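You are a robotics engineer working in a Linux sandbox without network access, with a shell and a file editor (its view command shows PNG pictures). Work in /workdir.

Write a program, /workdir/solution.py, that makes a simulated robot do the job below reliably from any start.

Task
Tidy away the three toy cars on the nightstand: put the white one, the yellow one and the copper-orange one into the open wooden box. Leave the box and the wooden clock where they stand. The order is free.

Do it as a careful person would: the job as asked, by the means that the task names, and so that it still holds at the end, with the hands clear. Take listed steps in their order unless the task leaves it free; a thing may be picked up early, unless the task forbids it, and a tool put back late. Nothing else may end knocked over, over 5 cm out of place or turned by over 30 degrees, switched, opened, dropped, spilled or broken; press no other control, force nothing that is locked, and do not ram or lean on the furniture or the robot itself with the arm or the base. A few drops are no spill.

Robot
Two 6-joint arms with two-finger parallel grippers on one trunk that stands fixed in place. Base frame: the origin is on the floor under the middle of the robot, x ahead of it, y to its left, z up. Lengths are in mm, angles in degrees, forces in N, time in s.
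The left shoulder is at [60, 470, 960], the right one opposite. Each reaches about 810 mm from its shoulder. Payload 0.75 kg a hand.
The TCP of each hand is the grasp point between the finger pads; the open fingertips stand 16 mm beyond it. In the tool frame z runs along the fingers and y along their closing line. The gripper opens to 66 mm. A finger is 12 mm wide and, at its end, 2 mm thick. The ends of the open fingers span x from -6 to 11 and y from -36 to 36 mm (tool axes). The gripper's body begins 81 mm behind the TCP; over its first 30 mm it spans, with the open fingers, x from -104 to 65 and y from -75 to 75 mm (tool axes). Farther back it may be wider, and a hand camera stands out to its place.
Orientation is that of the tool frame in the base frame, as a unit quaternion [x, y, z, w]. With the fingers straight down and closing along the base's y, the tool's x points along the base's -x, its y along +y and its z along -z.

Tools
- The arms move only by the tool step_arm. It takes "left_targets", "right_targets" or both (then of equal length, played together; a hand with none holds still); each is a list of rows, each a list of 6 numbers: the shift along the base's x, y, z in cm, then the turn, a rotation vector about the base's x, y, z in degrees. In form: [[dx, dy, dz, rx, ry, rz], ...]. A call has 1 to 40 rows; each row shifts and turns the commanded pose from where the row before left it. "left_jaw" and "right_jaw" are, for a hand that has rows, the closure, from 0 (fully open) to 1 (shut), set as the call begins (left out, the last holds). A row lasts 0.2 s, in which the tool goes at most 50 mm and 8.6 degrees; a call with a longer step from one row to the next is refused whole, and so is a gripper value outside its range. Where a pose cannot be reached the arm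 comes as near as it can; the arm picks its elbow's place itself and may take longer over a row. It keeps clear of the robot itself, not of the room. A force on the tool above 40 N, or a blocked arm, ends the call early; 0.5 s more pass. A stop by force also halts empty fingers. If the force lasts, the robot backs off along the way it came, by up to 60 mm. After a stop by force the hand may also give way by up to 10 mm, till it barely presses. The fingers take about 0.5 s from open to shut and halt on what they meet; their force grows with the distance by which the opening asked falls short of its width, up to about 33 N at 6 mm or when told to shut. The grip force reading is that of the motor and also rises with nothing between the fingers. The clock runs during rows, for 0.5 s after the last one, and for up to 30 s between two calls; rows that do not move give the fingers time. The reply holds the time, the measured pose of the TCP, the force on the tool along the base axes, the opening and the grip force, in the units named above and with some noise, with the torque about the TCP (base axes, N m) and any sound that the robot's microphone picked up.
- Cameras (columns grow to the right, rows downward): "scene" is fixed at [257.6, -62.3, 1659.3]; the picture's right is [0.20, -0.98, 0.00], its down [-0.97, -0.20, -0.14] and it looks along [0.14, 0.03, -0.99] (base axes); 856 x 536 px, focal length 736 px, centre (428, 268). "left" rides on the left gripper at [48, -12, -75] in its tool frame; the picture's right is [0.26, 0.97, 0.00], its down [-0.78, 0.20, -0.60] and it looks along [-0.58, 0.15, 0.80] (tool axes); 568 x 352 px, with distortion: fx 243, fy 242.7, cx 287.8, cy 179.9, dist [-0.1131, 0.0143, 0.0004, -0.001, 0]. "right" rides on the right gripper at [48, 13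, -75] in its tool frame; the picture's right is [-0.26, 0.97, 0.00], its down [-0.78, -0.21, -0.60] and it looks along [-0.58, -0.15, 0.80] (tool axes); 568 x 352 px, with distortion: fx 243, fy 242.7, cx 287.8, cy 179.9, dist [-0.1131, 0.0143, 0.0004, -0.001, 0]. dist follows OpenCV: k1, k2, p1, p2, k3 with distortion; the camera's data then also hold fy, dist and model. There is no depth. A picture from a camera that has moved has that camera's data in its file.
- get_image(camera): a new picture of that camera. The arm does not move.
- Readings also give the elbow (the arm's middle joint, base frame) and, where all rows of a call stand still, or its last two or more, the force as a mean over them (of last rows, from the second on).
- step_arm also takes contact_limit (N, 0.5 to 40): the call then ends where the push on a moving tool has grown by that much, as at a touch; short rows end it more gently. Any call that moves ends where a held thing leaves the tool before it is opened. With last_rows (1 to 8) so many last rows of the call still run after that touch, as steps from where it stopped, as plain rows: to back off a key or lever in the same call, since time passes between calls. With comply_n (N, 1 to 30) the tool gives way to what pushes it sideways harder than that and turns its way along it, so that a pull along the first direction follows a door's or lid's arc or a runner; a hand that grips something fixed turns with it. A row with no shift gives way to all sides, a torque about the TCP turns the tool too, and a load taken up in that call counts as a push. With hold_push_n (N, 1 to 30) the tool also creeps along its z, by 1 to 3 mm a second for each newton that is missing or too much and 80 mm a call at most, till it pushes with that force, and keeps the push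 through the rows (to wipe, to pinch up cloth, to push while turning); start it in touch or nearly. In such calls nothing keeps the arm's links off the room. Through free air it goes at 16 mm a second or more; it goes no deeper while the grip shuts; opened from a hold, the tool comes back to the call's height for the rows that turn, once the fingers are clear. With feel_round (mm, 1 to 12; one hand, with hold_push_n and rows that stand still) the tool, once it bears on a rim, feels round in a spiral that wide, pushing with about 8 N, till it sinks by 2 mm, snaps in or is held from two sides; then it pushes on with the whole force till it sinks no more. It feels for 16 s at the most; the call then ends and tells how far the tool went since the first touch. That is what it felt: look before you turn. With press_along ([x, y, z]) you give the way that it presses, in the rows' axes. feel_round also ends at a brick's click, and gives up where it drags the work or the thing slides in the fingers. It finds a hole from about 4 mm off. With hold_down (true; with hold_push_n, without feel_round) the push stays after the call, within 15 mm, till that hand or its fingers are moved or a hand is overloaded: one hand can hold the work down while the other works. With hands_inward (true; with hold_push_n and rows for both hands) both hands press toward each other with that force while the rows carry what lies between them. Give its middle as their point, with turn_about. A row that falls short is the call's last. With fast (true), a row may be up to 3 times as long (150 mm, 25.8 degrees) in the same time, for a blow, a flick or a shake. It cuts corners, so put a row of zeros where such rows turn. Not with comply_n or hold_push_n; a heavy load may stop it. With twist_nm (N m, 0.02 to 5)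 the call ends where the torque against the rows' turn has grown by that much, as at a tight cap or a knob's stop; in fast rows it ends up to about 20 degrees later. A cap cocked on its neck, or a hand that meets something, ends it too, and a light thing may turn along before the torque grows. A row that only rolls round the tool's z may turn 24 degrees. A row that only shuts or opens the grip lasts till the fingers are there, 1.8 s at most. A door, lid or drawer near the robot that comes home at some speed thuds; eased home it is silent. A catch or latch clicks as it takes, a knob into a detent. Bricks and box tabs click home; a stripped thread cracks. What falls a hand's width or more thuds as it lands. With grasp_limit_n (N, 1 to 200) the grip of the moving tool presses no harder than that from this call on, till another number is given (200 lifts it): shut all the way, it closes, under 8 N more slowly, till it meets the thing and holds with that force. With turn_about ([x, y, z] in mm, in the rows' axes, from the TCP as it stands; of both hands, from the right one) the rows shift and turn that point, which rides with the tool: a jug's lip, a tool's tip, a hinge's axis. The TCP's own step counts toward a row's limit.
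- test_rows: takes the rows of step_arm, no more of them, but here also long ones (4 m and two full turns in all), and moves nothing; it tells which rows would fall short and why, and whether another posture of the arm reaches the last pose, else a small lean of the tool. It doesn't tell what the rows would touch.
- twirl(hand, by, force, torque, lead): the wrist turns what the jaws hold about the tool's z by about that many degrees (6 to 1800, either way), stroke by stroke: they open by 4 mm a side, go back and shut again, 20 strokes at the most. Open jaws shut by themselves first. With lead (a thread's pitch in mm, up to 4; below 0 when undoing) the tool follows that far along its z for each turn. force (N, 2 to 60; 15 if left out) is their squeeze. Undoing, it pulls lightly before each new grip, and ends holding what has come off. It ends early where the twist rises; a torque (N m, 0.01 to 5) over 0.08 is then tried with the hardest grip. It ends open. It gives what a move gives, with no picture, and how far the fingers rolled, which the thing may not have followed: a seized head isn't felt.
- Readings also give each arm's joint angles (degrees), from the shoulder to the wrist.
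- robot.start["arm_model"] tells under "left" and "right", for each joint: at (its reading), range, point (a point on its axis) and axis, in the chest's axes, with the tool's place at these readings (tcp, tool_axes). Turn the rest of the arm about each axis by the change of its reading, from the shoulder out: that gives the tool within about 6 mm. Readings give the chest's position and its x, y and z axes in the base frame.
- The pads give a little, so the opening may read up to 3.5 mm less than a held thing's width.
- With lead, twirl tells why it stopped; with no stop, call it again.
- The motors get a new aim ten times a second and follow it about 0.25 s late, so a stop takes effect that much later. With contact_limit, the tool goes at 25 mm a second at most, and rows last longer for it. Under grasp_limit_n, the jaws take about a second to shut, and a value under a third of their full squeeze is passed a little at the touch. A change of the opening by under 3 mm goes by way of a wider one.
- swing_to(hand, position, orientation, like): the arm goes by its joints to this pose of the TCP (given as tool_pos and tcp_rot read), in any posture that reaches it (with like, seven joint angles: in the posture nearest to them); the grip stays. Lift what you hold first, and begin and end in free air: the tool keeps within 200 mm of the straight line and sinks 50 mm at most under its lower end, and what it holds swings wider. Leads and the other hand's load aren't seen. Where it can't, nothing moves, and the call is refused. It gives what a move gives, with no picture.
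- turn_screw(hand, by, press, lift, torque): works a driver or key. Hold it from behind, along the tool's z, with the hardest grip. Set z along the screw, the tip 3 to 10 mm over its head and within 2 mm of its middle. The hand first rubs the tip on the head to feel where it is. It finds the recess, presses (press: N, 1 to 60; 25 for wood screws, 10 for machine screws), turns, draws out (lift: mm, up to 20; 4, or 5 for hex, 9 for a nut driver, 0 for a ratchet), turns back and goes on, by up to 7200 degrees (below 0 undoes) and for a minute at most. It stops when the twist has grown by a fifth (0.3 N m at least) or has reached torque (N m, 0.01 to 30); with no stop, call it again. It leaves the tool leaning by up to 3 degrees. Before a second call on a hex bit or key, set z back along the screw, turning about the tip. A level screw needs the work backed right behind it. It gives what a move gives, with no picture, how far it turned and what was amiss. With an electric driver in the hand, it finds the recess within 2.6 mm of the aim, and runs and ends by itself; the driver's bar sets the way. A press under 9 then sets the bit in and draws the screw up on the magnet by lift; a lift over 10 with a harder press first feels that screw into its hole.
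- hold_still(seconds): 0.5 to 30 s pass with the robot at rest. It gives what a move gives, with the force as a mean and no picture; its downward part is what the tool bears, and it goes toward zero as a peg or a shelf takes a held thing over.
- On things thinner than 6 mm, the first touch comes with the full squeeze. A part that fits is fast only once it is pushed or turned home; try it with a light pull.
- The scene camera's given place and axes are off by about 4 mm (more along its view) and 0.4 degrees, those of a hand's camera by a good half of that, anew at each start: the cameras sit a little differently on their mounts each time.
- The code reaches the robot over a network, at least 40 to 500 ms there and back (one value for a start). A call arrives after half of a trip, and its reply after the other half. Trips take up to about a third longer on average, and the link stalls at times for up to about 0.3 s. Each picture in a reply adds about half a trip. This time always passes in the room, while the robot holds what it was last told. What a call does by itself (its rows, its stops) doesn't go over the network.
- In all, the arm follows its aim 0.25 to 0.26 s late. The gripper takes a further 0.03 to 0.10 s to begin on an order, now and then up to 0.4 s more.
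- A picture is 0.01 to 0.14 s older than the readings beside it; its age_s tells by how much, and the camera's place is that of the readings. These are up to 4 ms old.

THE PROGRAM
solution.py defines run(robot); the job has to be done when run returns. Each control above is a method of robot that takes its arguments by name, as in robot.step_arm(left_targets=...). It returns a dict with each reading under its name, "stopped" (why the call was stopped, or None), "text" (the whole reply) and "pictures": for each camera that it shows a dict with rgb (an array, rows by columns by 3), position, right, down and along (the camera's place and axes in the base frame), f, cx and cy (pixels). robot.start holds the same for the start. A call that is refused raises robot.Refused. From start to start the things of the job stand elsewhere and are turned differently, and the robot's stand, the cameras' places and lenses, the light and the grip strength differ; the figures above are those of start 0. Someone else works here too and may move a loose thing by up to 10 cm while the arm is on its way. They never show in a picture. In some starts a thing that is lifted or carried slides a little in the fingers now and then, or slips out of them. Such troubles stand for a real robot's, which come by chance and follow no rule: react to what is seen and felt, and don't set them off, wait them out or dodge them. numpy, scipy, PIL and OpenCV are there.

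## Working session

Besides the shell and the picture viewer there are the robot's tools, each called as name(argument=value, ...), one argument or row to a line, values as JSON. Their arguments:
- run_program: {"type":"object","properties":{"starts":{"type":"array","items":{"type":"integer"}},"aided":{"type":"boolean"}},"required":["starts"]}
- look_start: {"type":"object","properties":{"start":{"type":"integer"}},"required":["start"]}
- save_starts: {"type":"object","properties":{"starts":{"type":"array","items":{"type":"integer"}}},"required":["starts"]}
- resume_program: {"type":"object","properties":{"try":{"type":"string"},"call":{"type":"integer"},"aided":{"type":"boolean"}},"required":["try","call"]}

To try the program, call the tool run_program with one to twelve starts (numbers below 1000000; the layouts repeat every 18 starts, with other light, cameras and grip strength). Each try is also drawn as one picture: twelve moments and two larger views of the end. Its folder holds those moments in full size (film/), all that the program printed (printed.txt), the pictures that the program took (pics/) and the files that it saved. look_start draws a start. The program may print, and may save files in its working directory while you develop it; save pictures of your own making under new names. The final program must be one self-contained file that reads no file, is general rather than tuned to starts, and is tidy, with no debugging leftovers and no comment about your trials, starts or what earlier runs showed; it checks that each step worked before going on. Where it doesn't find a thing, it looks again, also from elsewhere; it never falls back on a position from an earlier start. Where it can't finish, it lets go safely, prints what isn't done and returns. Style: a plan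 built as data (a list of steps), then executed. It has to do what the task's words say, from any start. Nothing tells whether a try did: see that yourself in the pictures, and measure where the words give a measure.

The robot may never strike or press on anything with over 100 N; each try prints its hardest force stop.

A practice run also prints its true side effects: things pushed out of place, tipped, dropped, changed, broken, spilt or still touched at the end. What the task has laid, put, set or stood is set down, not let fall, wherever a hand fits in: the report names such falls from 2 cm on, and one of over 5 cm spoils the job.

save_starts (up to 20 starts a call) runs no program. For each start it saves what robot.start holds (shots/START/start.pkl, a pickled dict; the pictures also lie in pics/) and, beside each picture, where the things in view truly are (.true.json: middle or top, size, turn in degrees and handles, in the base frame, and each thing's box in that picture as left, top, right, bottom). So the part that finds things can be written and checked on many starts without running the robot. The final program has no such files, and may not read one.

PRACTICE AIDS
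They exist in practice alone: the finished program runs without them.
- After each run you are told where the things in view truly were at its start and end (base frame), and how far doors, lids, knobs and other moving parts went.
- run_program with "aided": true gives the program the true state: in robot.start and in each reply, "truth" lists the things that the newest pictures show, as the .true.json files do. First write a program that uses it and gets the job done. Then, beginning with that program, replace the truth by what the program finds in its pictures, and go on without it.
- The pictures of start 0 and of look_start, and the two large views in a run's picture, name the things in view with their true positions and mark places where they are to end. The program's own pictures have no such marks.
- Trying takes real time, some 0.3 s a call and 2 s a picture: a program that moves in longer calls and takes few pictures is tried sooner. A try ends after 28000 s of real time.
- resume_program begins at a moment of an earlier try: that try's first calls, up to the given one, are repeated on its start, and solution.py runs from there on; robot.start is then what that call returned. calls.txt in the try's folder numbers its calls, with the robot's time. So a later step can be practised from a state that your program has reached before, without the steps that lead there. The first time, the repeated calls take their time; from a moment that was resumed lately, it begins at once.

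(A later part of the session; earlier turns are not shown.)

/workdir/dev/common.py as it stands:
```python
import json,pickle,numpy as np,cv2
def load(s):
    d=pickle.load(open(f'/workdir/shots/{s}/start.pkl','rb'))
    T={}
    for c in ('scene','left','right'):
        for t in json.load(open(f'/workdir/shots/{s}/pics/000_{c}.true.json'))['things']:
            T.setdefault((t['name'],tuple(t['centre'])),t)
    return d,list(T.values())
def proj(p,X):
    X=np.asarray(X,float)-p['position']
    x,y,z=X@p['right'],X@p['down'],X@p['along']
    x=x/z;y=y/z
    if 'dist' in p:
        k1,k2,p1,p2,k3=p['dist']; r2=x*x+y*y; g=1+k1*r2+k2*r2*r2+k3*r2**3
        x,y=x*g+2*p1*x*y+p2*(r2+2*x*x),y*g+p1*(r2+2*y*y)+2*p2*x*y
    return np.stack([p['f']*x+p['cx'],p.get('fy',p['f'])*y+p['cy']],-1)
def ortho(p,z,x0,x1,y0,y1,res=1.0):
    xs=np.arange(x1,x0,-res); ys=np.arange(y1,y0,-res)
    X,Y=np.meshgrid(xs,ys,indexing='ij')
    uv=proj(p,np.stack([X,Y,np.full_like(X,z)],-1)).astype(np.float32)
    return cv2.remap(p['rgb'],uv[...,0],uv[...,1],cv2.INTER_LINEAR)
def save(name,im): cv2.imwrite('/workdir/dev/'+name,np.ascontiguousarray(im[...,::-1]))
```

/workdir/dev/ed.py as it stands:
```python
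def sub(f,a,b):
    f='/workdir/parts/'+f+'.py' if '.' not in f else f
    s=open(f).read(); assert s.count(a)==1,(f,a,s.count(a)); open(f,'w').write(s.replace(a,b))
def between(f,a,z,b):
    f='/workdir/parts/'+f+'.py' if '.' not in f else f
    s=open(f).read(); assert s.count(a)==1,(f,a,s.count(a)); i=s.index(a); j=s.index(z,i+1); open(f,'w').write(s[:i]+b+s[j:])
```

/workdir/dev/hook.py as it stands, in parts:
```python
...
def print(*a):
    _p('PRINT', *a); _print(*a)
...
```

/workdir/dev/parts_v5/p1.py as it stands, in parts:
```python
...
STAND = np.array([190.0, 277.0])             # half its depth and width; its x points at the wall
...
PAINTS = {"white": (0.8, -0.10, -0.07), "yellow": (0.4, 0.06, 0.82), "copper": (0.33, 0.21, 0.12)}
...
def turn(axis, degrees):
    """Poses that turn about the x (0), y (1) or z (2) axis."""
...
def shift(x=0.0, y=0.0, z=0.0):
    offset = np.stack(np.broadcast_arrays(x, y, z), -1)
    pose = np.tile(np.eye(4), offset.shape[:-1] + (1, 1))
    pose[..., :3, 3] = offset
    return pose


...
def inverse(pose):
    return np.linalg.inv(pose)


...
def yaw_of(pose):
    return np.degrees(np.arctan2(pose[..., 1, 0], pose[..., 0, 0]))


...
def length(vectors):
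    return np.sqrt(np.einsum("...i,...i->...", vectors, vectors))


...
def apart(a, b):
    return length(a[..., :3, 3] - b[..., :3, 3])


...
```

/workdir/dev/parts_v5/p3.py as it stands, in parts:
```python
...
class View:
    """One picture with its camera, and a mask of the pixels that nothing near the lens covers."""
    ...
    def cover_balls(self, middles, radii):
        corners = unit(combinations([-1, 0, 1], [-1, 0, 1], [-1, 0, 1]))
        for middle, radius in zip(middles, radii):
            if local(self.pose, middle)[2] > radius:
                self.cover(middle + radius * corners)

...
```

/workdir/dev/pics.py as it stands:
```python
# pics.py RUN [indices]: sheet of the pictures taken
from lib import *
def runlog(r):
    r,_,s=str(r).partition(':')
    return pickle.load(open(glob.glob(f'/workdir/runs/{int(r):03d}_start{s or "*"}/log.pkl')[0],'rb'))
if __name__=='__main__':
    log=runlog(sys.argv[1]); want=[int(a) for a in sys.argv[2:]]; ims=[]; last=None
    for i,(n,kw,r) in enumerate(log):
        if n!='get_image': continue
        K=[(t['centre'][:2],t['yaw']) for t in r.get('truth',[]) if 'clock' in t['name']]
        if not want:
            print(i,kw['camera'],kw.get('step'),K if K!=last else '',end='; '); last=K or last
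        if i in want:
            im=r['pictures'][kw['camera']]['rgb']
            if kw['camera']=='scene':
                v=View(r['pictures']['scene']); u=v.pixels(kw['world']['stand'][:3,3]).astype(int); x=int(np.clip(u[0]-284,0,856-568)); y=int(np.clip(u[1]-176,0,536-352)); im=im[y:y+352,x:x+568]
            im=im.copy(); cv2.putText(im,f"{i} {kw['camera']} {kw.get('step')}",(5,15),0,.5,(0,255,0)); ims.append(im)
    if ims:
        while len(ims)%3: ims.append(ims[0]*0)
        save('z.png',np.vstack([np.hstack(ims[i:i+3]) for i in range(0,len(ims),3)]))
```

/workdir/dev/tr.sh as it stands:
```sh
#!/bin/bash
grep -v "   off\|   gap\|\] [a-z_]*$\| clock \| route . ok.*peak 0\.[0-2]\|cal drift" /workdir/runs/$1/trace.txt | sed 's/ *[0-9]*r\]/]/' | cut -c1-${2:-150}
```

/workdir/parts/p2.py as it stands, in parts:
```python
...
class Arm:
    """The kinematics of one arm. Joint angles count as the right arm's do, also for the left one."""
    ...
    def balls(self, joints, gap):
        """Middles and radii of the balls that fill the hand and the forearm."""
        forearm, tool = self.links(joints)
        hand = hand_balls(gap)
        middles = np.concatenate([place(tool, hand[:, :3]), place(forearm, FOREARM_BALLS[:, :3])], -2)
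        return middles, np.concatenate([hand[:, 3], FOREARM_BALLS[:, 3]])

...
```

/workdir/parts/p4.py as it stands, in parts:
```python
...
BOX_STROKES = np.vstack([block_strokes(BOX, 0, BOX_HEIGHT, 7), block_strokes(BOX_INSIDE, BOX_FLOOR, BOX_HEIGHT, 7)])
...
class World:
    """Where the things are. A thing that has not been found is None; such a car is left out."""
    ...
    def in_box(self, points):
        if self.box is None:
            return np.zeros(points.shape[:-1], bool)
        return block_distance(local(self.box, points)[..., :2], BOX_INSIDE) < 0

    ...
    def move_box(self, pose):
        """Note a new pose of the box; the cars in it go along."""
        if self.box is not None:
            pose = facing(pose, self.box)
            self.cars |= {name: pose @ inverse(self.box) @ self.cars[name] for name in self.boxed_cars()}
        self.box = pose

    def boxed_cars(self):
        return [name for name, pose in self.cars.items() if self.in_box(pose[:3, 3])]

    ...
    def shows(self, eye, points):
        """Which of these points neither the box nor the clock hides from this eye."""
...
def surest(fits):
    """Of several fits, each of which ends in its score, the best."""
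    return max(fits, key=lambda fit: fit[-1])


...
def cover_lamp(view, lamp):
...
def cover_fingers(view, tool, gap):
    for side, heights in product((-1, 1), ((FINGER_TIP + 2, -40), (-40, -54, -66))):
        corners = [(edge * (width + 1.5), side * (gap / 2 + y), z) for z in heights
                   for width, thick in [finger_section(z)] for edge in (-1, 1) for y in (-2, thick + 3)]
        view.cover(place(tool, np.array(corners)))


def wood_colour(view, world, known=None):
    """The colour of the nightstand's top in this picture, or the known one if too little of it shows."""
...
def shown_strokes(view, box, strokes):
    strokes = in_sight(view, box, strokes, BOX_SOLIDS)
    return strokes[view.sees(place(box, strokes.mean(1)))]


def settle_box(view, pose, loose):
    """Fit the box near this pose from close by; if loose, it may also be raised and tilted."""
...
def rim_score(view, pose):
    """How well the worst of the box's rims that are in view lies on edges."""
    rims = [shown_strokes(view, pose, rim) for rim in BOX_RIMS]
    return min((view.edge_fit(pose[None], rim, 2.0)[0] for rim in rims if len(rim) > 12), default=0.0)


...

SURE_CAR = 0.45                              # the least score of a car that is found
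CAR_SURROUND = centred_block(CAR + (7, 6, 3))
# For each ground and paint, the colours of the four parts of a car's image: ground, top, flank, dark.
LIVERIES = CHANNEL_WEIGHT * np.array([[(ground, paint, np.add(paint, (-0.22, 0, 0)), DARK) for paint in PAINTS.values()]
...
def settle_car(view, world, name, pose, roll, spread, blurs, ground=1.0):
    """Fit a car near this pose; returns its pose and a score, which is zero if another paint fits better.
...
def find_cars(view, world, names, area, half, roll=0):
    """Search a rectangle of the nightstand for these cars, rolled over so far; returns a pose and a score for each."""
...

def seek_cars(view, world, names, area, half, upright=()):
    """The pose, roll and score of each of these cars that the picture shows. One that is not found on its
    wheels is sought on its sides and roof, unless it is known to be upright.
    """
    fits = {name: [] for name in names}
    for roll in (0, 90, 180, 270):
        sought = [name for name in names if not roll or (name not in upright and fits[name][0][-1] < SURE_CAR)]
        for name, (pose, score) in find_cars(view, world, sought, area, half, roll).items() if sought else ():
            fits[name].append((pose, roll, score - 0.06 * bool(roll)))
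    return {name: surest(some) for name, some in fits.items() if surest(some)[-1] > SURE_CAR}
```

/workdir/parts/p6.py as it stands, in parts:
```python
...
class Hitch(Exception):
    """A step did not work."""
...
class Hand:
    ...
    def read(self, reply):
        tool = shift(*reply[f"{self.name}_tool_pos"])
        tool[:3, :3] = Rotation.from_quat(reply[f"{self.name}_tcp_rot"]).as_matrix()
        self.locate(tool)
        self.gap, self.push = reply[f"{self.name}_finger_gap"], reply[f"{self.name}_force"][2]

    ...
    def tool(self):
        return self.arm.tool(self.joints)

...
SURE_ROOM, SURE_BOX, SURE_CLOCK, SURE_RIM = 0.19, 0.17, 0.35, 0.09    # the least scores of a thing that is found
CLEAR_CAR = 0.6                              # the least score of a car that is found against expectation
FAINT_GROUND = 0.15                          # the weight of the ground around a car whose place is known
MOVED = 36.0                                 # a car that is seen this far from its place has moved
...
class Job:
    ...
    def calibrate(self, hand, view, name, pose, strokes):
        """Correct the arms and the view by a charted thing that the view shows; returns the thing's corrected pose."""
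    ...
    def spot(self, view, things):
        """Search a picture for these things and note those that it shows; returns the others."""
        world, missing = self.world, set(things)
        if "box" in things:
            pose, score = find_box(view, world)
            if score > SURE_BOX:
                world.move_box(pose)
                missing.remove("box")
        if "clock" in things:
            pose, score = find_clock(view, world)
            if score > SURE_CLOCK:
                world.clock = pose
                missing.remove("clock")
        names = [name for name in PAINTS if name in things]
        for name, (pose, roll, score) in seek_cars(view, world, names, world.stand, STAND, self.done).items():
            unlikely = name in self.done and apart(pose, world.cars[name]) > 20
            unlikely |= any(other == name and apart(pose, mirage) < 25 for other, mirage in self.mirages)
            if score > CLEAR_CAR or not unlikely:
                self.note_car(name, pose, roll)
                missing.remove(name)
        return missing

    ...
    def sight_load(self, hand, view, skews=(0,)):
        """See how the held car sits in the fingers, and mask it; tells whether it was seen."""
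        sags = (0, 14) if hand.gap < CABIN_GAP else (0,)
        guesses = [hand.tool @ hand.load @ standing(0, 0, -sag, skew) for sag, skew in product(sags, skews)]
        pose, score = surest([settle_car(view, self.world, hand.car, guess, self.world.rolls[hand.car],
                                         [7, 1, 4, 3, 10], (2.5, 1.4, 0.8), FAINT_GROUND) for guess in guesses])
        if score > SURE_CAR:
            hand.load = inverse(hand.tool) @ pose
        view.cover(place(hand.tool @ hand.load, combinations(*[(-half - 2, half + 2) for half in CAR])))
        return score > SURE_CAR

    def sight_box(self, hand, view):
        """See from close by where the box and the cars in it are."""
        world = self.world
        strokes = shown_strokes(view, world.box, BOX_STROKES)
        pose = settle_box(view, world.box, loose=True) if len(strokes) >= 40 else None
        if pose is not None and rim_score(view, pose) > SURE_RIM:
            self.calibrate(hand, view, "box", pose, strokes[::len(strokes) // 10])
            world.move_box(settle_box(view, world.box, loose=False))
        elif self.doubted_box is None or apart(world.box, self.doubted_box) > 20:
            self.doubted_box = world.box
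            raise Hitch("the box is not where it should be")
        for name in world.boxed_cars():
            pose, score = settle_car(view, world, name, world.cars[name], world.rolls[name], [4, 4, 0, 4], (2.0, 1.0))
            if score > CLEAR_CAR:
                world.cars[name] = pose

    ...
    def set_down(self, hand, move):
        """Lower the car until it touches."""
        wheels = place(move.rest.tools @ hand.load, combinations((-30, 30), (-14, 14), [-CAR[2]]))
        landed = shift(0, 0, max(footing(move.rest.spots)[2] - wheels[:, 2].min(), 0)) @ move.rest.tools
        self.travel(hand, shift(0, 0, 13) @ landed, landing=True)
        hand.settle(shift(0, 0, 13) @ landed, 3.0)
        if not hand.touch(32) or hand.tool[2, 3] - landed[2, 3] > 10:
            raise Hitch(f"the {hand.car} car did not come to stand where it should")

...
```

View /workdir/dev/z.png

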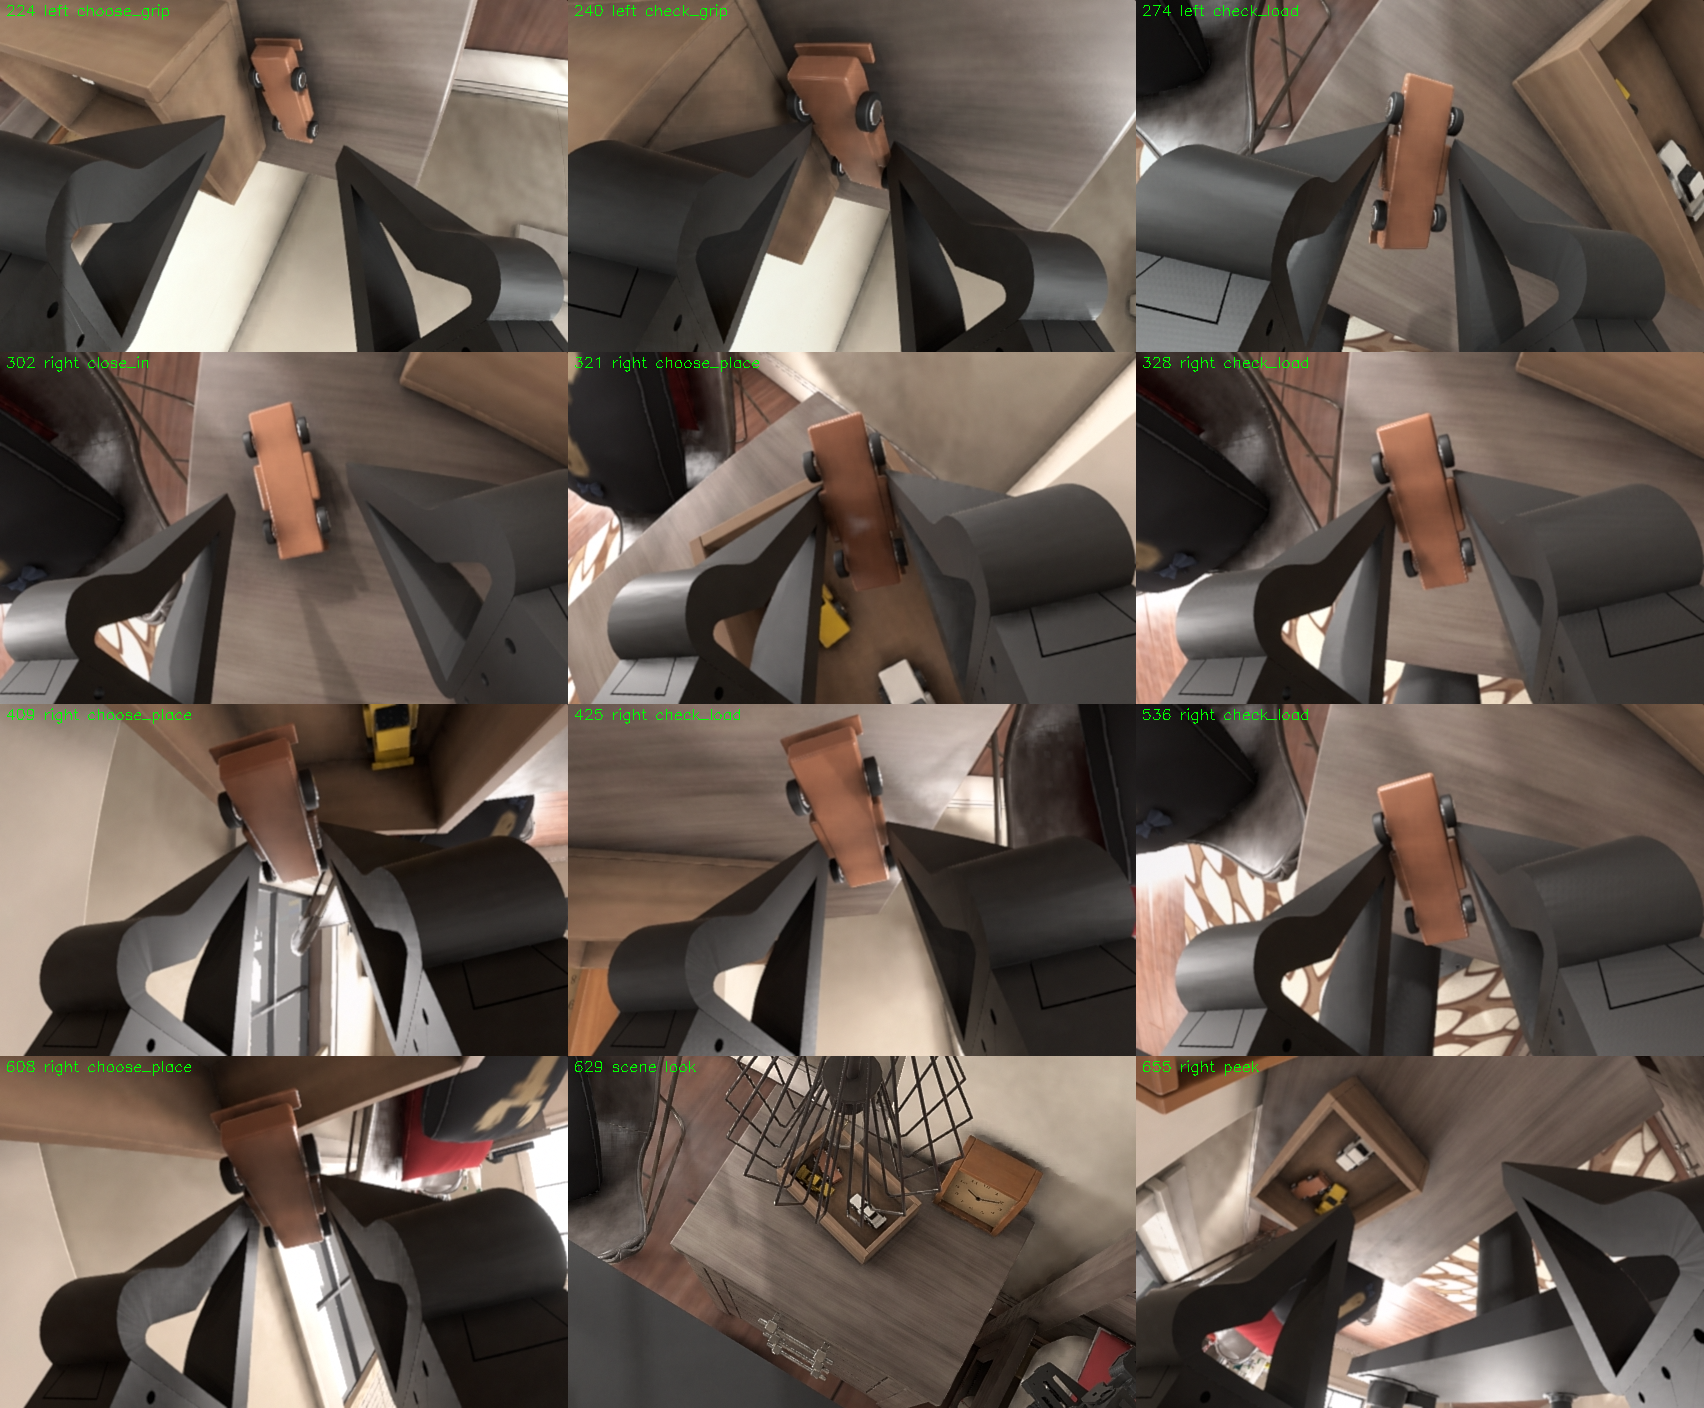

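```bash
cd /workdir/dev; export OMP_NUM_THREADS=1 OPENBLAS_NUM_THREADS=1; cat lib.py | head -30; cat > tflip.py <<'E'
from pics import *
log=runlog(sys.argv[1])
def mkview(i):
    n,kw,r=log[i]; cam=kw['camera']; h=kw['hands'][cam]; w=World(**kw['world'])
    v=View(r['pictures'][cam]); s=log[0][2]
    t0=shift(*s[cam+'_tool_pos']); t0[:3,:3]=Rotation.from_quat(s[cam+'_tcp_rot']).as_matrix()
    own=inverse(t0)@View(s['pictures'][cam]).pose
    v.pose=h['tool']@own; cover_fingers(v,h['tool'],h['gap']); v.wood=wood_colour(v,w)
    return v,w,h,r
if __name__=='__main__':
  for i in map(int,sys.argv[2:]):
    v,w,h,r=mkview(i)
    T=min([t for t in r['truth'] if 'toy' in t['name']],key=lambda t:length(np.array(t['centre'])-h['tool'][:3,3]))
    print(i,log[i][1]['step'],'gap',h['gap'],'true',T['centre'],'tool',h['tool'][:3,3].round())
    if h['car']:
        g=h['tool']@h['load']
        for roll in (0,180):
          for nose in (0,180):
            p,s=settle_car(v,w,h['car'],g@turn(2,nose),roll,[7,1,4,3,10],(2.5,1.4,.8),FAINT_GROUND); d=inverse(g)@p@turn(2,nose)
            print('   ',roll,nose,f'{s:.2f}',d[:3,3].round(1),f'yaw {yaw_of(d):.0f} pitch {np.degrees(np.arcsin(-d[2,0])):.0f}','world pitch',np.degrees(np.arcsin(-p[2,0])).round(),'z',p[2,3].round(1))
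    else:
        for roll in (0,90,180,270):
            p,s=find_cars(v,w,['copper'],w.cars['copper'],(42,42),roll)['copper']
            p2,s2=settle_car(v,w,'copper',p,roll,[2,2,4,2,8],(1.4,.8),.5)
            print('   ',roll,f'{s:.2f} {s2:.2f}',p[:3,3].round(),yaw_of(p).round(),'pitch',np.degrees(np.arcsin(-p2[2,0])).round(),'z',p2[2,3].round(1))
E
python tflip.py 15:61 262 274 291 302 321 328 340 386 409 425 494 513 536 593 608
```

```text
import glob,sys,time
for _f in sorted(glob.glob('/workdir/parts/p*.py')): exec(compile(open(_f).read(),_f,'exec'))
from common import load,save,pickle
def draw(im,view,pose,strokes,col,k=1):
    U=(view.pixels(place(pose,strokes.reshape(-1,3))).reshape(-1,2,2)+.5)*k-.5
    for a,b in (U*16).astype(int): cv2.line(im,tuple(a.tolist()),tuple(b.tolist()),col,1,cv2.LINE_AA,4)
262 close_in gap 49.4 true [535.0, 12.0, 699.0] tool [528.  23. 731.]
    0 0.49 0.54 [539.  12. 701.] -8.0 pitch 1.0 z 694.4
    90 0.00 0.00 [536. -17. 701.] -111.0 pitch -7.0 z 707.0
    180 0.74 0.79 [538.  14. 701.] -8.0 pitch 3.0 z 694.9
    270 0.33 0.35 [542.  12. 701.] -9.0 pitch 1.0 z 695.8
274 check_load gap 27.6 true [390.0, 26.0, 750.0] tool [389.  22. 758.]
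    0 0 0.40 [-5.1  1.  -6.7] yaw 2 pitch 2 world pitch 2.0 z 743.0
    0 180 0.35 [-6.4  0.7 -6.3] yaw 3 pitch -0 world pitch -0.0 z 743.4
    180 0 0.81 [ -6.    0.6 -10.8] yaw 2 pitch 3 world pitch 4.0 z 738.9
    180 180 0.80 [-6.1  0.7 -9.9] yaw 3 pitch 3 world pitch -3.0 z 739.8
291 confirm gap 39.0 true [421.0, 40.0, 699.0] tool [389.  21. 758.]
    0 0.58 0.57 [415.  37. 701.] 20.0 pitch 7.0 z 695.1
    90 0.34 0.43 [385.  34. 701.] -77.0 pitch 11.0 z 698.1
    180 0.81 0.85 [414.  37. 701.] 20.0 pitch 9.0 z 695.3
    270 0.22 0.31 [386.  35. 701.] -57.0 pitch 13.0 z 701.0
302 close_in gap 49.8 true [421.0, 40.0, 699.0] tool [412.  29. 730.]
    0 0.57 0.57 [428.  35. 701.] 19.0 pitch 0.0 z 699.8
    90 0.33 0.39 [436.  32. 701.] 65.0 pitch -6.0 z 702.8
    180 0.83 0.83 [427.  34. 701.] 19.0 pitch 1.0 z 699.8
    270 0.35 0.41 [440.  43. 701.] -28.0 pitch 10.0 z 701.3
321 choose_place gap 26.2 true [558.0, -80.0, 789.0] tool [558. -92. 802.]
    0 0 0.18 [-0.3 -0.2 -5.7] yaw 2 pitch -1 world pitch 24.0 z 791.3
    0 180 0.14 [3.1 0.7 0.3] yaw 1 pitch 14 world pitch -38.0 z 795.3
    180 0 0.39 [ 0.7  0.3 -7. ] yaw 1 pitch 7 world pitch 32.0 z 789.8
    180 180 0.38 [ 0.7  0.3 -6.8] yaw 1 pitch 7 world pitch -32.0 z 790.0
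328 check_load gap 26.2 true [391.0, 30.0, 742.0] tool [393.  24. 758.]
    0 0 0.36 [ 1.4 -0.2 -3.5] yaw 1 pitch 14 world pitch 14.0 z 746.3
    0 180 0.36 [ 2.3  0.4 -2.5] yaw 0 pitch 24 world pitch -23.0 z 747.3
    180 0 0.74 [  1.2  -0.1 -10.3] yaw 0 pitch 14 world pitch 14.0 z 739.5
    180 180 0.75 [ 1.4  0.  -9.6] yaw -0 pitch 15 world pitch -15.0 z 740.2
340 check_load gap 26.2 true [391.0, 29.0, 743.0] tool [393.  23. 759.]
    0 0 0.37 [ 1.  -0.1 -3.9] yaw 1 pitch 10 world pitch 10.0 z 746.8
    0 180 0.40 [ 2.4  0.4 -2.1] yaw -0 pitch 25 world pitch -25.0 z 748.6
    180 0 0.75 [  1.1  -0.1 -10.3] yaw 0 pitch 14 world pitch 14.0 z 740.4
    180 180 0.76 [  1.2  -0.  -10.1] yaw 0 pitch 15 world pitch -14.0 z 740.6
386 close_in gap 50.1 true [396.0, 27.0, 699.0] tool [387.  19. 731.]
    0 0.50 0.50 [402.  23. 701.] 19.0 pitch -3.0 z 701.0
    90 0.33 0.36 [386.  24. 701.] 166.0 pitch 4.0 z 702.4
    180 0.77 0.79 [399.  22. 701.] 20.0 pitch 2.0 z 701.5
    270 0.30 0.33 [365.   6. 701.] -158.0 pitch -1.0 z 702.7
409 choose_place gap 26.2 true [548.0, -113.0, 780.0] tool [ 549. -122.  801.]
    0 0 0.13 [-3.5  0.1 -6.7] yaw 0 pitch -7 world pitch -21.0 z 786.8
    0 180 0.17 [-4.   0.7 -9. ] yaw -0 pitch 6 world pitch 8.0 z 784.4
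    180 0 0.48 [ -5.2   0.3 -11.8] yaw -1 pitch 4 world pitch -10.0 z 781.5
    180 180 0.49 [ -5.9   0.5 -11.1] yaw -1 pitch 3 world pitch 11.0 z 782.0
425 check_load gap 26.2 true [366.0, 17.0, 738.0] tool [370.  12. 761.]
    0 0 0.38 [ -4.5   0.2 -10.6] yaw 0 pitch -12 world pitch -12.0 z 742.5
    0 180 0.30 [ -3.    1.2 -11.1] yaw 1 pitch -0 world pitch -0.0 z 742.0
    180 0 0.79 [ -3.2   0.2 -14.4] yaw -0 pitch -10 world pitch -10.0 z 738.7
    180 180 0.80 [ -5.6   0.6 -12.8] yaw -0 pitch -10 world pitch 10.0 z 740.3
494 close_in gap 50.3 true [364.0, 19.0, 699.0] tool [358.   8. 726.]
    0 0.61 0.58 [368.  15. 701.] -159.0 pitch -2.0 z 699.8
    90 0.34 0.40 [384.  15. 701.] 71.0 pitch -6.0 z 700.6
    180 0.85 0.85 [369.  15. 701.] 20.0 pitch -1.0 z 699.8
    270 0.32 0.40 [379.  22. 701.] -25.0 pitch 7.0 z 704.3
513 choose_place gap 26.6 true [554.0, -80.0, 790.0] tool [556. -90. 801.]
    0 0 0.12 [ 4.1  0.  -3. ] yaw 1 pitch -3 world pitch 28.0 z 791.5
    0 180 0.16 [ 5.2  0.3 -1.3] yaw -1 pitch 21 world pitch -52.0 z 792.4
    180 0 0.38 [ 4.   0.2 -5.3] yaw -1 pitch 7 world pitch 38.0 z 789.6
    180 180 0.38 [ 4.   0.2 -5.8] yaw -1 pitch 7 world pitch -38.0 z 789.1
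536 check_load gap 26.6 true [338.0, 5.0, 746.0] tool [343.   0. 761.]
    0 0 0.41 [ 5.8 -0.5 -4.1] yaw -1 pitch 13 world pitch 13.0 z 748.8
    0 180 0.39 [ 5.3 -0.  -2.3] yaw -1 pitch 25 world pitch -25.0 z 750.7
    180 0 0.79 [ 6.1 -0.4 -8.7] yaw -1 pitch 16 world pitch 15.0 z 744.3
    180 180 0.81 [ 6.4 -0.5 -9.7] yaw -2 pitch 16 world pitch -15.0 z 743.3
593 close_in gap 50.4 true [342.0, 6.0, 699.0] tool [335.  -3. 732.]
    0 0.51 0.49 [347.   2. 701.] 28.0 pitch -2.0 z 702.4
    90 0.28 0.31 [314. -17. 701.] -159.0 pitch -14.0 z 695.9
    180 0.72 0.75 [346.   2. 701.] 29.0 pitch 3.0 z 700.7
    270 0.30 0.31 [342.  -7. 701.] -137.0 pitch 8.0 z 704.3
608 choose_place gap 26.4 true [551.0, -75.0, 790.0] tool [553. -88. 803.]
    0 0 0.13 [-1.8  0.4 -4.9] yaw 0 pitch -4 world pitch -39.0 z 793.8
    0 180 0.14 [-3.   0.4 -5.1] yaw -0 pitch 8 world pitch 26.0 z 792.9
    180 0 0.48 [-2.3 -0.4 -7.6] yaw -2 pitch 4 world pitch -31.0 z 791.3
    180 180 0.49 [-3.6 -0.  -6.4] yaw -2 pitch 4 world pitch 31.0 z 791.6
```

```bash
cd /workdir/dev; sed -n 262,280p ../parts/p6.py; grep -h "  load " ../runs/01[2345]*/trace.txt | awk '{for(i=1;i<=NF;i++) if($i=="load") print $(i+1)}' | sort -n | awk '{a[int($1*10)]++} END{for(k=0;k<10;k++) printf "%.1f:%d ", k/10, a[k]; print ""}'; grep "  load 0\.[0-4]" ../runs/01[2345]*/trace.txt | grep -v start61 | sed 's/.*runs.//; s/.trace.txt//; s/ *[0-9]*r\]/]/' | cut -c1-120; grep -B3 "box is not where" ../runs/01[2345]*/trace.txt | sed 's/.*runs.//; s/.trace.txt//; s/ *[0-9]*r\]/]/' | cut -c1-160
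```

```text
    def sight(self, hand, name):
        """Note a car as the hand's camera shows it near where it should be."""
        world, view = self.world, self.view(hand.name)
        expected, roll = world.cars[name], world.rolls[name]
        fit = seek_cars(view, world, [name], expected, (MOVED + 6, MOVED + 6)).get(name)
        if fit is None:
            pose, score = settle_car(view, world, name, expected, roll, [7, 7, 0, 5], (2.5, 1.2), FAINT_GROUND)
            fit = pose, roll, score
        pose, roll, score = fit
        if score < SURE_CAR or apart(pose, expected) > MOVED:
            self.mirages += [] if name in world.boxed_cars() else [(name, expected)]
            raise Hitch(f"the {name} car is not where it should be")
        pose, _ = settle_car(view, world, name, pose, roll, [2, 2, 4, 1.5], [0.7], 0.5)
        pose = self.calibrate(hand, view, name, pose, strokes_along(rectangle(CAR[[1, 1]], 0), 100))
        self.note_car(name, standing(*pose[:3, 3], yaw_of(pose)), roll)
        return world.cars[name]

    def sight_load(self, hand, view, skews=(0,)):
        """See how the held car sits in the fingers, and mask it; tells whether it was seen."""
0.0:1 0.1:5 0.2:1 0.3:10 0.4:9 0.5:8 0.6:27 0.7:53 0.8:9 0.9:0 
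013_start38:[ 89  219s]   load 0.40 moved [-4.7  0.2 11.7] yaw 2 pitch 15 err(0,-11|-5)
013_start40:[220  580s]   load 0.49 moved [ 2.2 -0.  -2.8] yaw 1 pitch 11 err(-3,-4|-6)
013_start41:[174  534s]   load 0.39 moved [ 4.7 -0.5 -0.4] yaw 1 pitch 12 err(2,-17|3)
013_start44:[149  392s]   load 0.24 moved [-6.  -4.4 -0.5] yaw -4 pitch -27 err(24,6|-33)
013_start50:[ 79  182s]   load 0.08 moved [20.6  1.  -2.2] yaw -9 pitch 1 err(13,9|-40)
013_start50:[ 79  182s]   load 0.47 moved [-15.6  -0.3  -0.1] yaw 3 pitch 8 err(7,-26|-3)
013_start50:[ 79  182s]   load 0.45 moved [9.7 0.9 2.6] yaw -10 pitch 1 err(1,-2|10)
014_start41:[251  749s]   load 0.34 moved [-7.9 -0.4  0.6] yaw 0 pitch -4 err(9,-10|-1)
014_start41:[317  910s]   load 0.19 moved [-3.  -0.3  1.5] yaw 0 pitch -1 err(3,-11|-0)
014_start45:[162  439s]   load 0.40 moved [ 4.7 -3.9 -5.2] yaw 8 pitch -8 err(0,10|-22)
015_start54:[189  461s]   load 0.48 moved [-4.2  1.2 -2.7] yaw -2 pitch 2 err(-2,2|-2)
013_start40-[162  430s]    off [-1.3  0.9 -1.3] [ 0.3  0.1  0.  -1.7 -0.   2. ] gap 26.9
013_start40-[162  430s] choose_place
013_start40-[163  430s]   load 0.55 moved [-3.  -0.6 -4.2] yaw -0 pitch 2 err(-0,-0|-2)
013_start40:[163  430s] PRINT Trouble: the box is not where it should be
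--
013_start41-[255  726s] choose_place
013_start41-[256  726s]   load 0.81 moved [ 0.4  0.2 -7.2] yaw -0 pitch -4 err(5,-11|0)
013_start41-[256  726s]  sighted box {'loose': True} (427,-157,685|95) err(13,-16|-0) rim 0.00 n 37 moved [ 9. -6. -6.] tilt [-3.7  3.8]
013_start41:[256  726s] PRINT Trouble: the box is not where it should be
--
015_start61-[320  791s]    off [0.5 0.5 0.8] [ 0.1 -0.1 -0.1  0.5 -0.4  0.1] gap 26.2
015_start61-[320  791s] choose_place
015_start61-[321  791s]   load 0.18 moved [-0.3 -0.2 -5.7] yaw 2 pitch -1 err(5,-6|-0)
015_start61:[321  791s] PRINT Trouble: the box is not where it should be
```

```bash
cd /workdir/dev; ./tr.sh 015_start63 150 | grep -v "sighted box\| box (\|cars r0 \|sighted (" | tail -n +4; python tgaps.py 15:63 15:67 15:69 15:54 15:60
```

```text
[ 14   50s] grip gripz 707.4 restz 717.1 tilt -25->-21 cost 0.66
[ 23   60s]    touch True z 709.2 2.6/7 3.6/8 3.1/9 0.5/18 0.0/-4 -0.2/-12 -1.2/-12
[ 24   62s]    shut 0.0 -> 26.5 [-0.1  0.   0.2]
[ 32   70s]    touch True z 721.4 2.5/9 2.1/15 1.0/25 -0.3/-4 0.0/-8 -0.5/-13
[ 35   77s] PRINT Trouble: the white car slid in the fingers
[ 40   87s] MOVE copper left cost 0.50 skew 0 roll 0 tilt -20->-22 grip (410,408,708|33) rest (393,217,709|-160) BOX
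[ 48  117s] grip gripz 707.2 restz 719.4 tilt -20->-22 cost 0.38
[ 56  127s]    touch True z 707.9 3.1/9 3.4/9 2.7/8 1.1/15 0.2/22 -0.6/-5
[ 57  128s]    shut 0.0 -> 26.5 [ 1.  -0.3  0.4]
[ 61  138s]   load 0.76 moved [3.  1.3 2. ] yaw 1 pitch 4 err(2,3|1)
[ 62  149s] set_down gripz 707.2 restz 718.4 tilt -20->-21 cost 0.63
[ 74  162s]    touch True z 720.1 2.8/6 2.7/7 3.6/7 2.3/9 0.3/15 0.0/-7 -0.1/-9 -0.1/-9 -0.1/-11 -1.0/-12
[ 78  170s]   PLACED wanted [21. 53.] error [-1.5 -0.8] yaw 4
[ 83  186s] MOVE white left cost 0.73 skew 0 roll 0 tilt 30->25 grip (255,360,708|40) rest (437,181,709|-15) BOX
[ 91  214s] grip gripz 706.2 restz 717.0 tilt 30->25 cost 0.59
[ 98  222s]    touch True z 711.5 3.1/10 1.6/16 0.2/27 -0.2/-4 -0.4/-10
[ 99  224s]    shut 0.0 -> 26.7 [ 0.  -0.1  0.2]
[104  237s]   load 0.84 moved [-2.8  1.  -3.3] yaw 0 pitch 3 err(-0,4|0)
[105  247s] set_down gripz 706.2 restz 716.6 tilt 30->33 cost 0.64
[105  247s]  route l ok L15 B12 K152 C7 o114 J2 peak 0.30 to [443. 183. 734.]
[116  260s]    touch True z 720.9 3.2/8 3.3/8 2.9/8 2.7/9 0.3/11 0.1/14 0.0/-3 -0.5/-7 -0.1/-11
[118  264s]  route l ok L15 B8 K150 C28 o115 J1 peak 0.40 to [443. 184. 801.]
[119  268s]  route l ok L14 B18 K160 C60 o56 J3 peak 0.35 to [ 288.  510. 1027.]
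[123  279s] MOVE yellow left cost 3.21 skew -15 roll -15 tilt 30->41 grip (586,74,714|-157) rest (483,230,709|40) BOX
[124  289s]  route l ok L11 B28 K78 C42 o53 J4 peak 0.65 to [554.  80. 764.]
[129  304s]  route l ok L9 B15 K70 C7 o155 J6 peak 0.73 to [573.  77. 732.]
[132  312s] grip gripz 711.8 restz 715.5 tilt 30->41 cost 0.25
[144  326s]    touch True z 719.6 3.1/8 1.3/10 -0.2/11 0.0/14 0.0/17 0.1/-2 -0.2/-6 0.1/-5 -0.2/-4 -2.1/-4
[145  328s]    shut 0.0 -> 26.9 [0.2 0.1 0.3]
[146  330s]  route l ok L6 B26 K61 C58 o115 J3 peak 0.91 to [479. 227. 801.]
[149  338s]   load 0.79 moved [13.6 -0.7 -8.7] yaw -4 pitch -7 err(-1,0|-1)
[150  347s] set_down gripz 711.8 restz 716.9 tilt 30->40 cost 0.41
[150  347s]  route l ok L19 B15 K131 C5 o126 J21 peak 0.30 to [477. 234. 743.]
[164  362s]    touch True z 727.0 2.6/7 3.8/8 2.7/7 2.2/8 2.4/8 0.7/12 0.2/14 -0.2/-5 -0.1/-8 -0.1/-9 -0.1/-9 -0.3/-10
[166  367s]  route l ok L19 B11 K128 C36 o128 J21 peak 0.31 to [478. 234. 802.]
[171  382s] MOVE None
[171  382s] PRINT All three cars are in the box.
15:63 24 l gap 26.5 -> 16.4 F 26.8 tilt 25 car moved (array([-1.,  1.,  0.]), 0.0) tilt after lift 1
15:63 57 l gap 26.5 -> 26.5 F 26.8 tilt 21 car moved (array([ 1., -2.,  1.]), 1.0) tilt after lift 1
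15:63 99 l gap 26.7 -> 26.7 F 26.8 tilt -31 car moved (array([ 1., -1.,  0.]), 0.0) tilt after lift 0
15:63 145 l gap 26.9 -> 26.9 F 26.9 tilt -29 car moved (array([-7., -1.,  1.]), -29.0) tilt after lift 4
15:67 32 r gap 26.5 -> 26.5 F 20.5 tilt 11 car moved (array([0., 0., 0.]), 0.0) tilt after lift 0
   BOX MOVED 15:67 50 let_go [-1.  3.  0.] 0.0
15:67 74 r gap 26.6 -> 26.6 F 20.9 tilt -41 car moved (array([0., 1., 0.]), -3.0) tilt after lift 1
15:67 113 l gap 27.0 -> 26.8 F 21.7 tilt -16 car moved (array([1., 2., 0.]), -4.0) tilt after lift 1
15:67 151 r gap 26.6 -> 26.6 F 21.0 tilt -12 car moved (array([ 0., -1.,  0.]), 0.0) tilt after lift 0
15:69 21 r gap 26.2 -> 26.9 F 32.9 tilt 25 car moved (array([0., 3., 0.]), -1.0) tilt after lift 0
15:69 69 r gap 26.2 -> 26.2 F 33.0 tilt 19 car moved (array([-1.,  0.,  0.]), 1.0) tilt after lift 1
15:69 109 l gap 26.7 -> 26.7 F 33.1 tilt -23 car moved (array([3., 4., 1.]), -16.0) tilt after lift 3
15:69 153 r gap 26.3 -> 26.3 F 33.0 tilt -28 car moved (array([ 0., -1.,  0.]), 0.0) tilt after lift 0
15:54 38 r gap 26.7 -> 26.7 F 33.0 tilt 21 car moved (array([2., 1., 0.]), -6.0) tilt after lift 0
15:54 78 r gap 26.3 -> 26.3 F 33.2 tilt -25 car moved (array([0., 2., 1.]), -5.0) tilt after lift 1
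15:54 117 l gap 26.8 -> 26.8 F 32.6 tilt 18 car moved (array([ 0., -1.,  0.]), 2.0) tilt after lift 0
15:54 160 r gap 26.5 -> 38.8 F 33.0 tilt 10 car moved (array([1., 0., 0.]), 0.0) tilt after lift 8
15:54 185 r gap 26.2 -> 26.2 F 33.1 tilt -20 car moved (array([1., 0., 0.]), 0.0) tilt after lift 0
15:60 46 r gap 26.5 -> 26.5 F 31.9 tilt -9 car moved (array([-1.,  2.,  0.]), 0.0) tilt after lift 0
15:60 88 l gap 26.5 -> 26.5 F 31.7 tilt 20 car moved (array([-1., -3.,  0.]), 0.0) tilt after lift 0
15:60 134 r gap 26.2 -> 26.2 F 32.0 tilt -9 car moved (array([0., 0., 1.]), 0.0) tilt after lift 1
15:60 178 r gap 26.7 -> 26.7 F 32.2 tilt 32 car moved (array([ 4., -4.,  0.]), -19.0) tilt after lift 1
```

```bash
cd /workdir/dev; cp -r ../parts parts_v6; grep -h "sighted box {'loose': True}" ../runs/01[2345]*/trace.txt | awk '{for(i=1;i<=NF;i++) if($i=="rim") print $(i+3), $(i+1)}' | sort -n | head -14 | tr '\n' ';'; echo; python - <<'E'
from ed import *
s=open('../parts/p4.py').read(); i=s.index('def seek_cars')
s=s[:i]+'''def seek_cars(view, world, names, area, half, settled=()):
    """The pose, roll and score of each of these cars that the picture shows. One that does not plainly lie
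    as it did before is also sought rolled over in each other way, unless it is among the settled ones.
    """
    def wanted(name, roll, tumbled):
        if roll == world.rolls.get(name, 0):
            return not tumbled
        return tumbled and name not in settled and fits[name][0][-1] < PLAIN_CAR

    fits = {name: [] for name in names}
    for tumbled, roll in product((False, True), (0, 90, 180, 270)):
        sought = [name for name in names if wanted(name, roll, tumbled)]
        for name, (pose, score) in find_cars(view, world, sought, area, half, roll).items() if sought else ():
            fits[name].append((pose, roll, score - 0.07 * tumbled))
    return {name: surest(some) for name, some in fits.items() if surest(some)[-1] > SURE_CAR}
'''
open('../parts/p4.py','w').write(s)
sub('p4','''SURE_CAR = 0.45                              # the least score of a car that is found
''','''SURE_CAR = 0.45                              # the least score of a car that is found
PLAIN_CAR = 0.7                              # and of one that leaves no doubt which side of it is up
''')
between('p6','    def sight_box(self','        for name in world.boxed_cars():\n            pose, score = settle_car','''    def sight_box(self, hand, view):
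        """See from close by where the box is, if enough of it is in view, and where the cars in it are."""
        world = self.world
        strokes = shown_strokes(view, world.box, BOX_STROKES)
        if len(strokes) >= 50:
            pose = settle_box(view, world.box, loose=True)
            if rim_score(view, pose) > SURE_RIM:
                self.calibrate(hand, view, "box", pose, strokes[::len(strokes) // 10])
                world.move_box(settle_box(view, world.box, loose=False))
            elif self.doubted_box is None or apart(world.box, self.doubted_box) > 20:
                self.doubted_box = world.box
                raise Hitch("the box is not where it should be")
''')
sub('p6','''        if score > SURE_CAR:
            hand.load = inverse(hand.tool) @ pose
''','''        if score > HELD_CAR:
            hand.load = inverse(hand.tool) @ pose
''')
sub('p6','''FAINT_GROUND = 0.15 ''','''HELD_CAR = 0.36                              # and of one that the fingers are known to hold
FAINT_GROUND = 0.15 ''')
sub('p6','hand.tool[2, 3] - landed[2, 3] > 10:','hand.tool[2, 3] - landed[2, 3] > 14:')
E
grep -n "return score > SURE_CAR" ../parts/p6.py; grep -n "rolls" ../parts/*.py | cut -c1-150
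```

```text
37 0.00;47 0.35;56 0.22;59 0.23;59 0.27;62 0.21;62 0.26;63 0.23;67 0.24;70 0.25;73 0.26;73 0.37;74 0.36;75 0.25;
289:        return score > SURE_CAR
../parts/p4.py:35:    rolls: dict = field(default_factory=dict)       # how far each car has rolled over from its pose
../parts/p4.py:347:        if roll == world.rolls.get(name, 0):
../parts/p6.py:238:        self.world.cars[name], self.world.rolls[name] = pose, roll
../parts/p6.py:266:        expected, roll = world.cars[name], world.rolls[name]
../parts/p6.py:284:        pose, score = surest([settle_car(view, self.world, hand.car, guess, self.world.rolls[hand.car],
../parts/p6.py:304:            pose, score = settle_car(view, world, name, world.cars[name], world.rolls[name], [4, 4, 0, 4], (2.0, 1.0))
```

```bash
cd /workdir/dev; export OMP_NUM_THREADS=1 OPENBLAS_NUM_THREADS=1; cat > troll.py <<'E'
from pics import *
from multiprocessing import Pool
def one(f):
    log=pickle.load(open(f,'rb')); out=[]; n=0; s=log[0][2]; arms={a:Arm(a,s) for a in('left','right')}
    for i,(nm,kw,r) in enumerate(log):
        if nm!='get_image' or kw['camera']!='scene' or kw.get('step')!='look': continue
        w=World(**kw['world']); v=View(r['pictures']['scene'])
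        if w.box is None:
            nxt=[k for m,k,_ in log[i+1:] if m=='get_image'][0]['world']; w.box,w.clock=nxt['box'],nxt['clock']
        for a,h in kw['hands'].items():
            arms[a].drift=kw['drift']; v.cover_balls(*arms[a].balls(h['joints'],h['gap']))
        cover_lamp(v,w.lamp); v.wood=wood_colour(v,w); w.rolls={}
        T=[t for t in r['truth'] if 'toy' in t['name']]
        for name,(p,roll,sc) in seek_cars(v,w,list(PAINTS),w.stand,STAND).items():
            t=min(T,key=lambda t:length(np.array(t['centre'])-p[:3,3])); e=length(np.array(t['centre'])[:2]-p[:2,3]); n+=1
            up=abs(t['centre'][2]-p[2,3]-2)<1.5
            if e>20 or (roll==0)!=up: out.append(f"{f.split('/')[-2]} {i} {name} roll {roll} {sc:.2f} err {e:.0f} truez {t['centre'][2]} boxed {w.in_box(p[:3,3])}")
    return n,out
if __name__=='__main__':
    N=0
    for n,o in Pool(2).imap(one,sorted(glob.glob('/workdir/runs/01[35]*/log.pkl'))):
        N+=n
        for l in o: print(l,flush=True)
    print(N)
E
time timeout 570 python troll.py
```

```text
013_start44 8 yellow roll 180 0.57 err 9 truez 703.0 boxed False
013_start44 188 copper roll 180 0.48 err 11 truez 703.0 boxed False
015_start54 7 white roll 180 0.65 err 8 truez 703.0 boxed False
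015_start69 49 yellow roll 180 0.46 err 12 truez 711.0 boxed True
015_start69 91 yellow roll 180 0.47 err 14 truez 711.0 boxed True
015_start69 136 yellow roll 180 0.47 err 14 truez 711.0 boxed True
015_start69 179 yellow roll 180 0.47 err 13 truez 711.0 boxed True
271
real	8m6.606s
user	15m24.149s
sys	0m3.488s
```

```bash
cd /workdir/dev; python - <<'E'
from ed import *
s=open('../parts/p4.py').read(); i=s.index('def seek_cars')
s=s[:i]+'''def seek_cars(view, world, names, area, half, upright=()):
    """The pose, roll and score of each of these cars that the picture shows. One that does not plainly stand
    on its wheels is also sought on its sides and roof, unless it is among the upright ones.
    """
    fits = {name: [] for name in names}
    for roll in (0, 90, 180, 270):
        sought = [name for name in names if not roll or (name not in upright and fits[name][0][-1] < PLAIN_CAR)]
        for name, (pose, score) in find_cars(view, world, sought, area, half, roll).items() if sought else ():
            unexpected = roll not in (0, world.rolls.get(name))
            fits[name].append((pose, roll, score - 0.09 * unexpected))
    return {name: surest(some) for name, some in fits.items() if surest(some)[-1] > SURE_CAR}
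'''
open('../parts/p4.py','w').write(s)
sub('p6','''        for name, (pose, roll, score) in seek_cars(view, world, names, world.stand, STAND, self.done).items():''',
'''        upright = [name for name in self.done if not world.rolls[name]]
        for name, (pose, roll, score) in seek_cars(view, world, names, world.stand, STAND, upright).items():''')
E
./build.sh dev
```

```text
1770 lines
```

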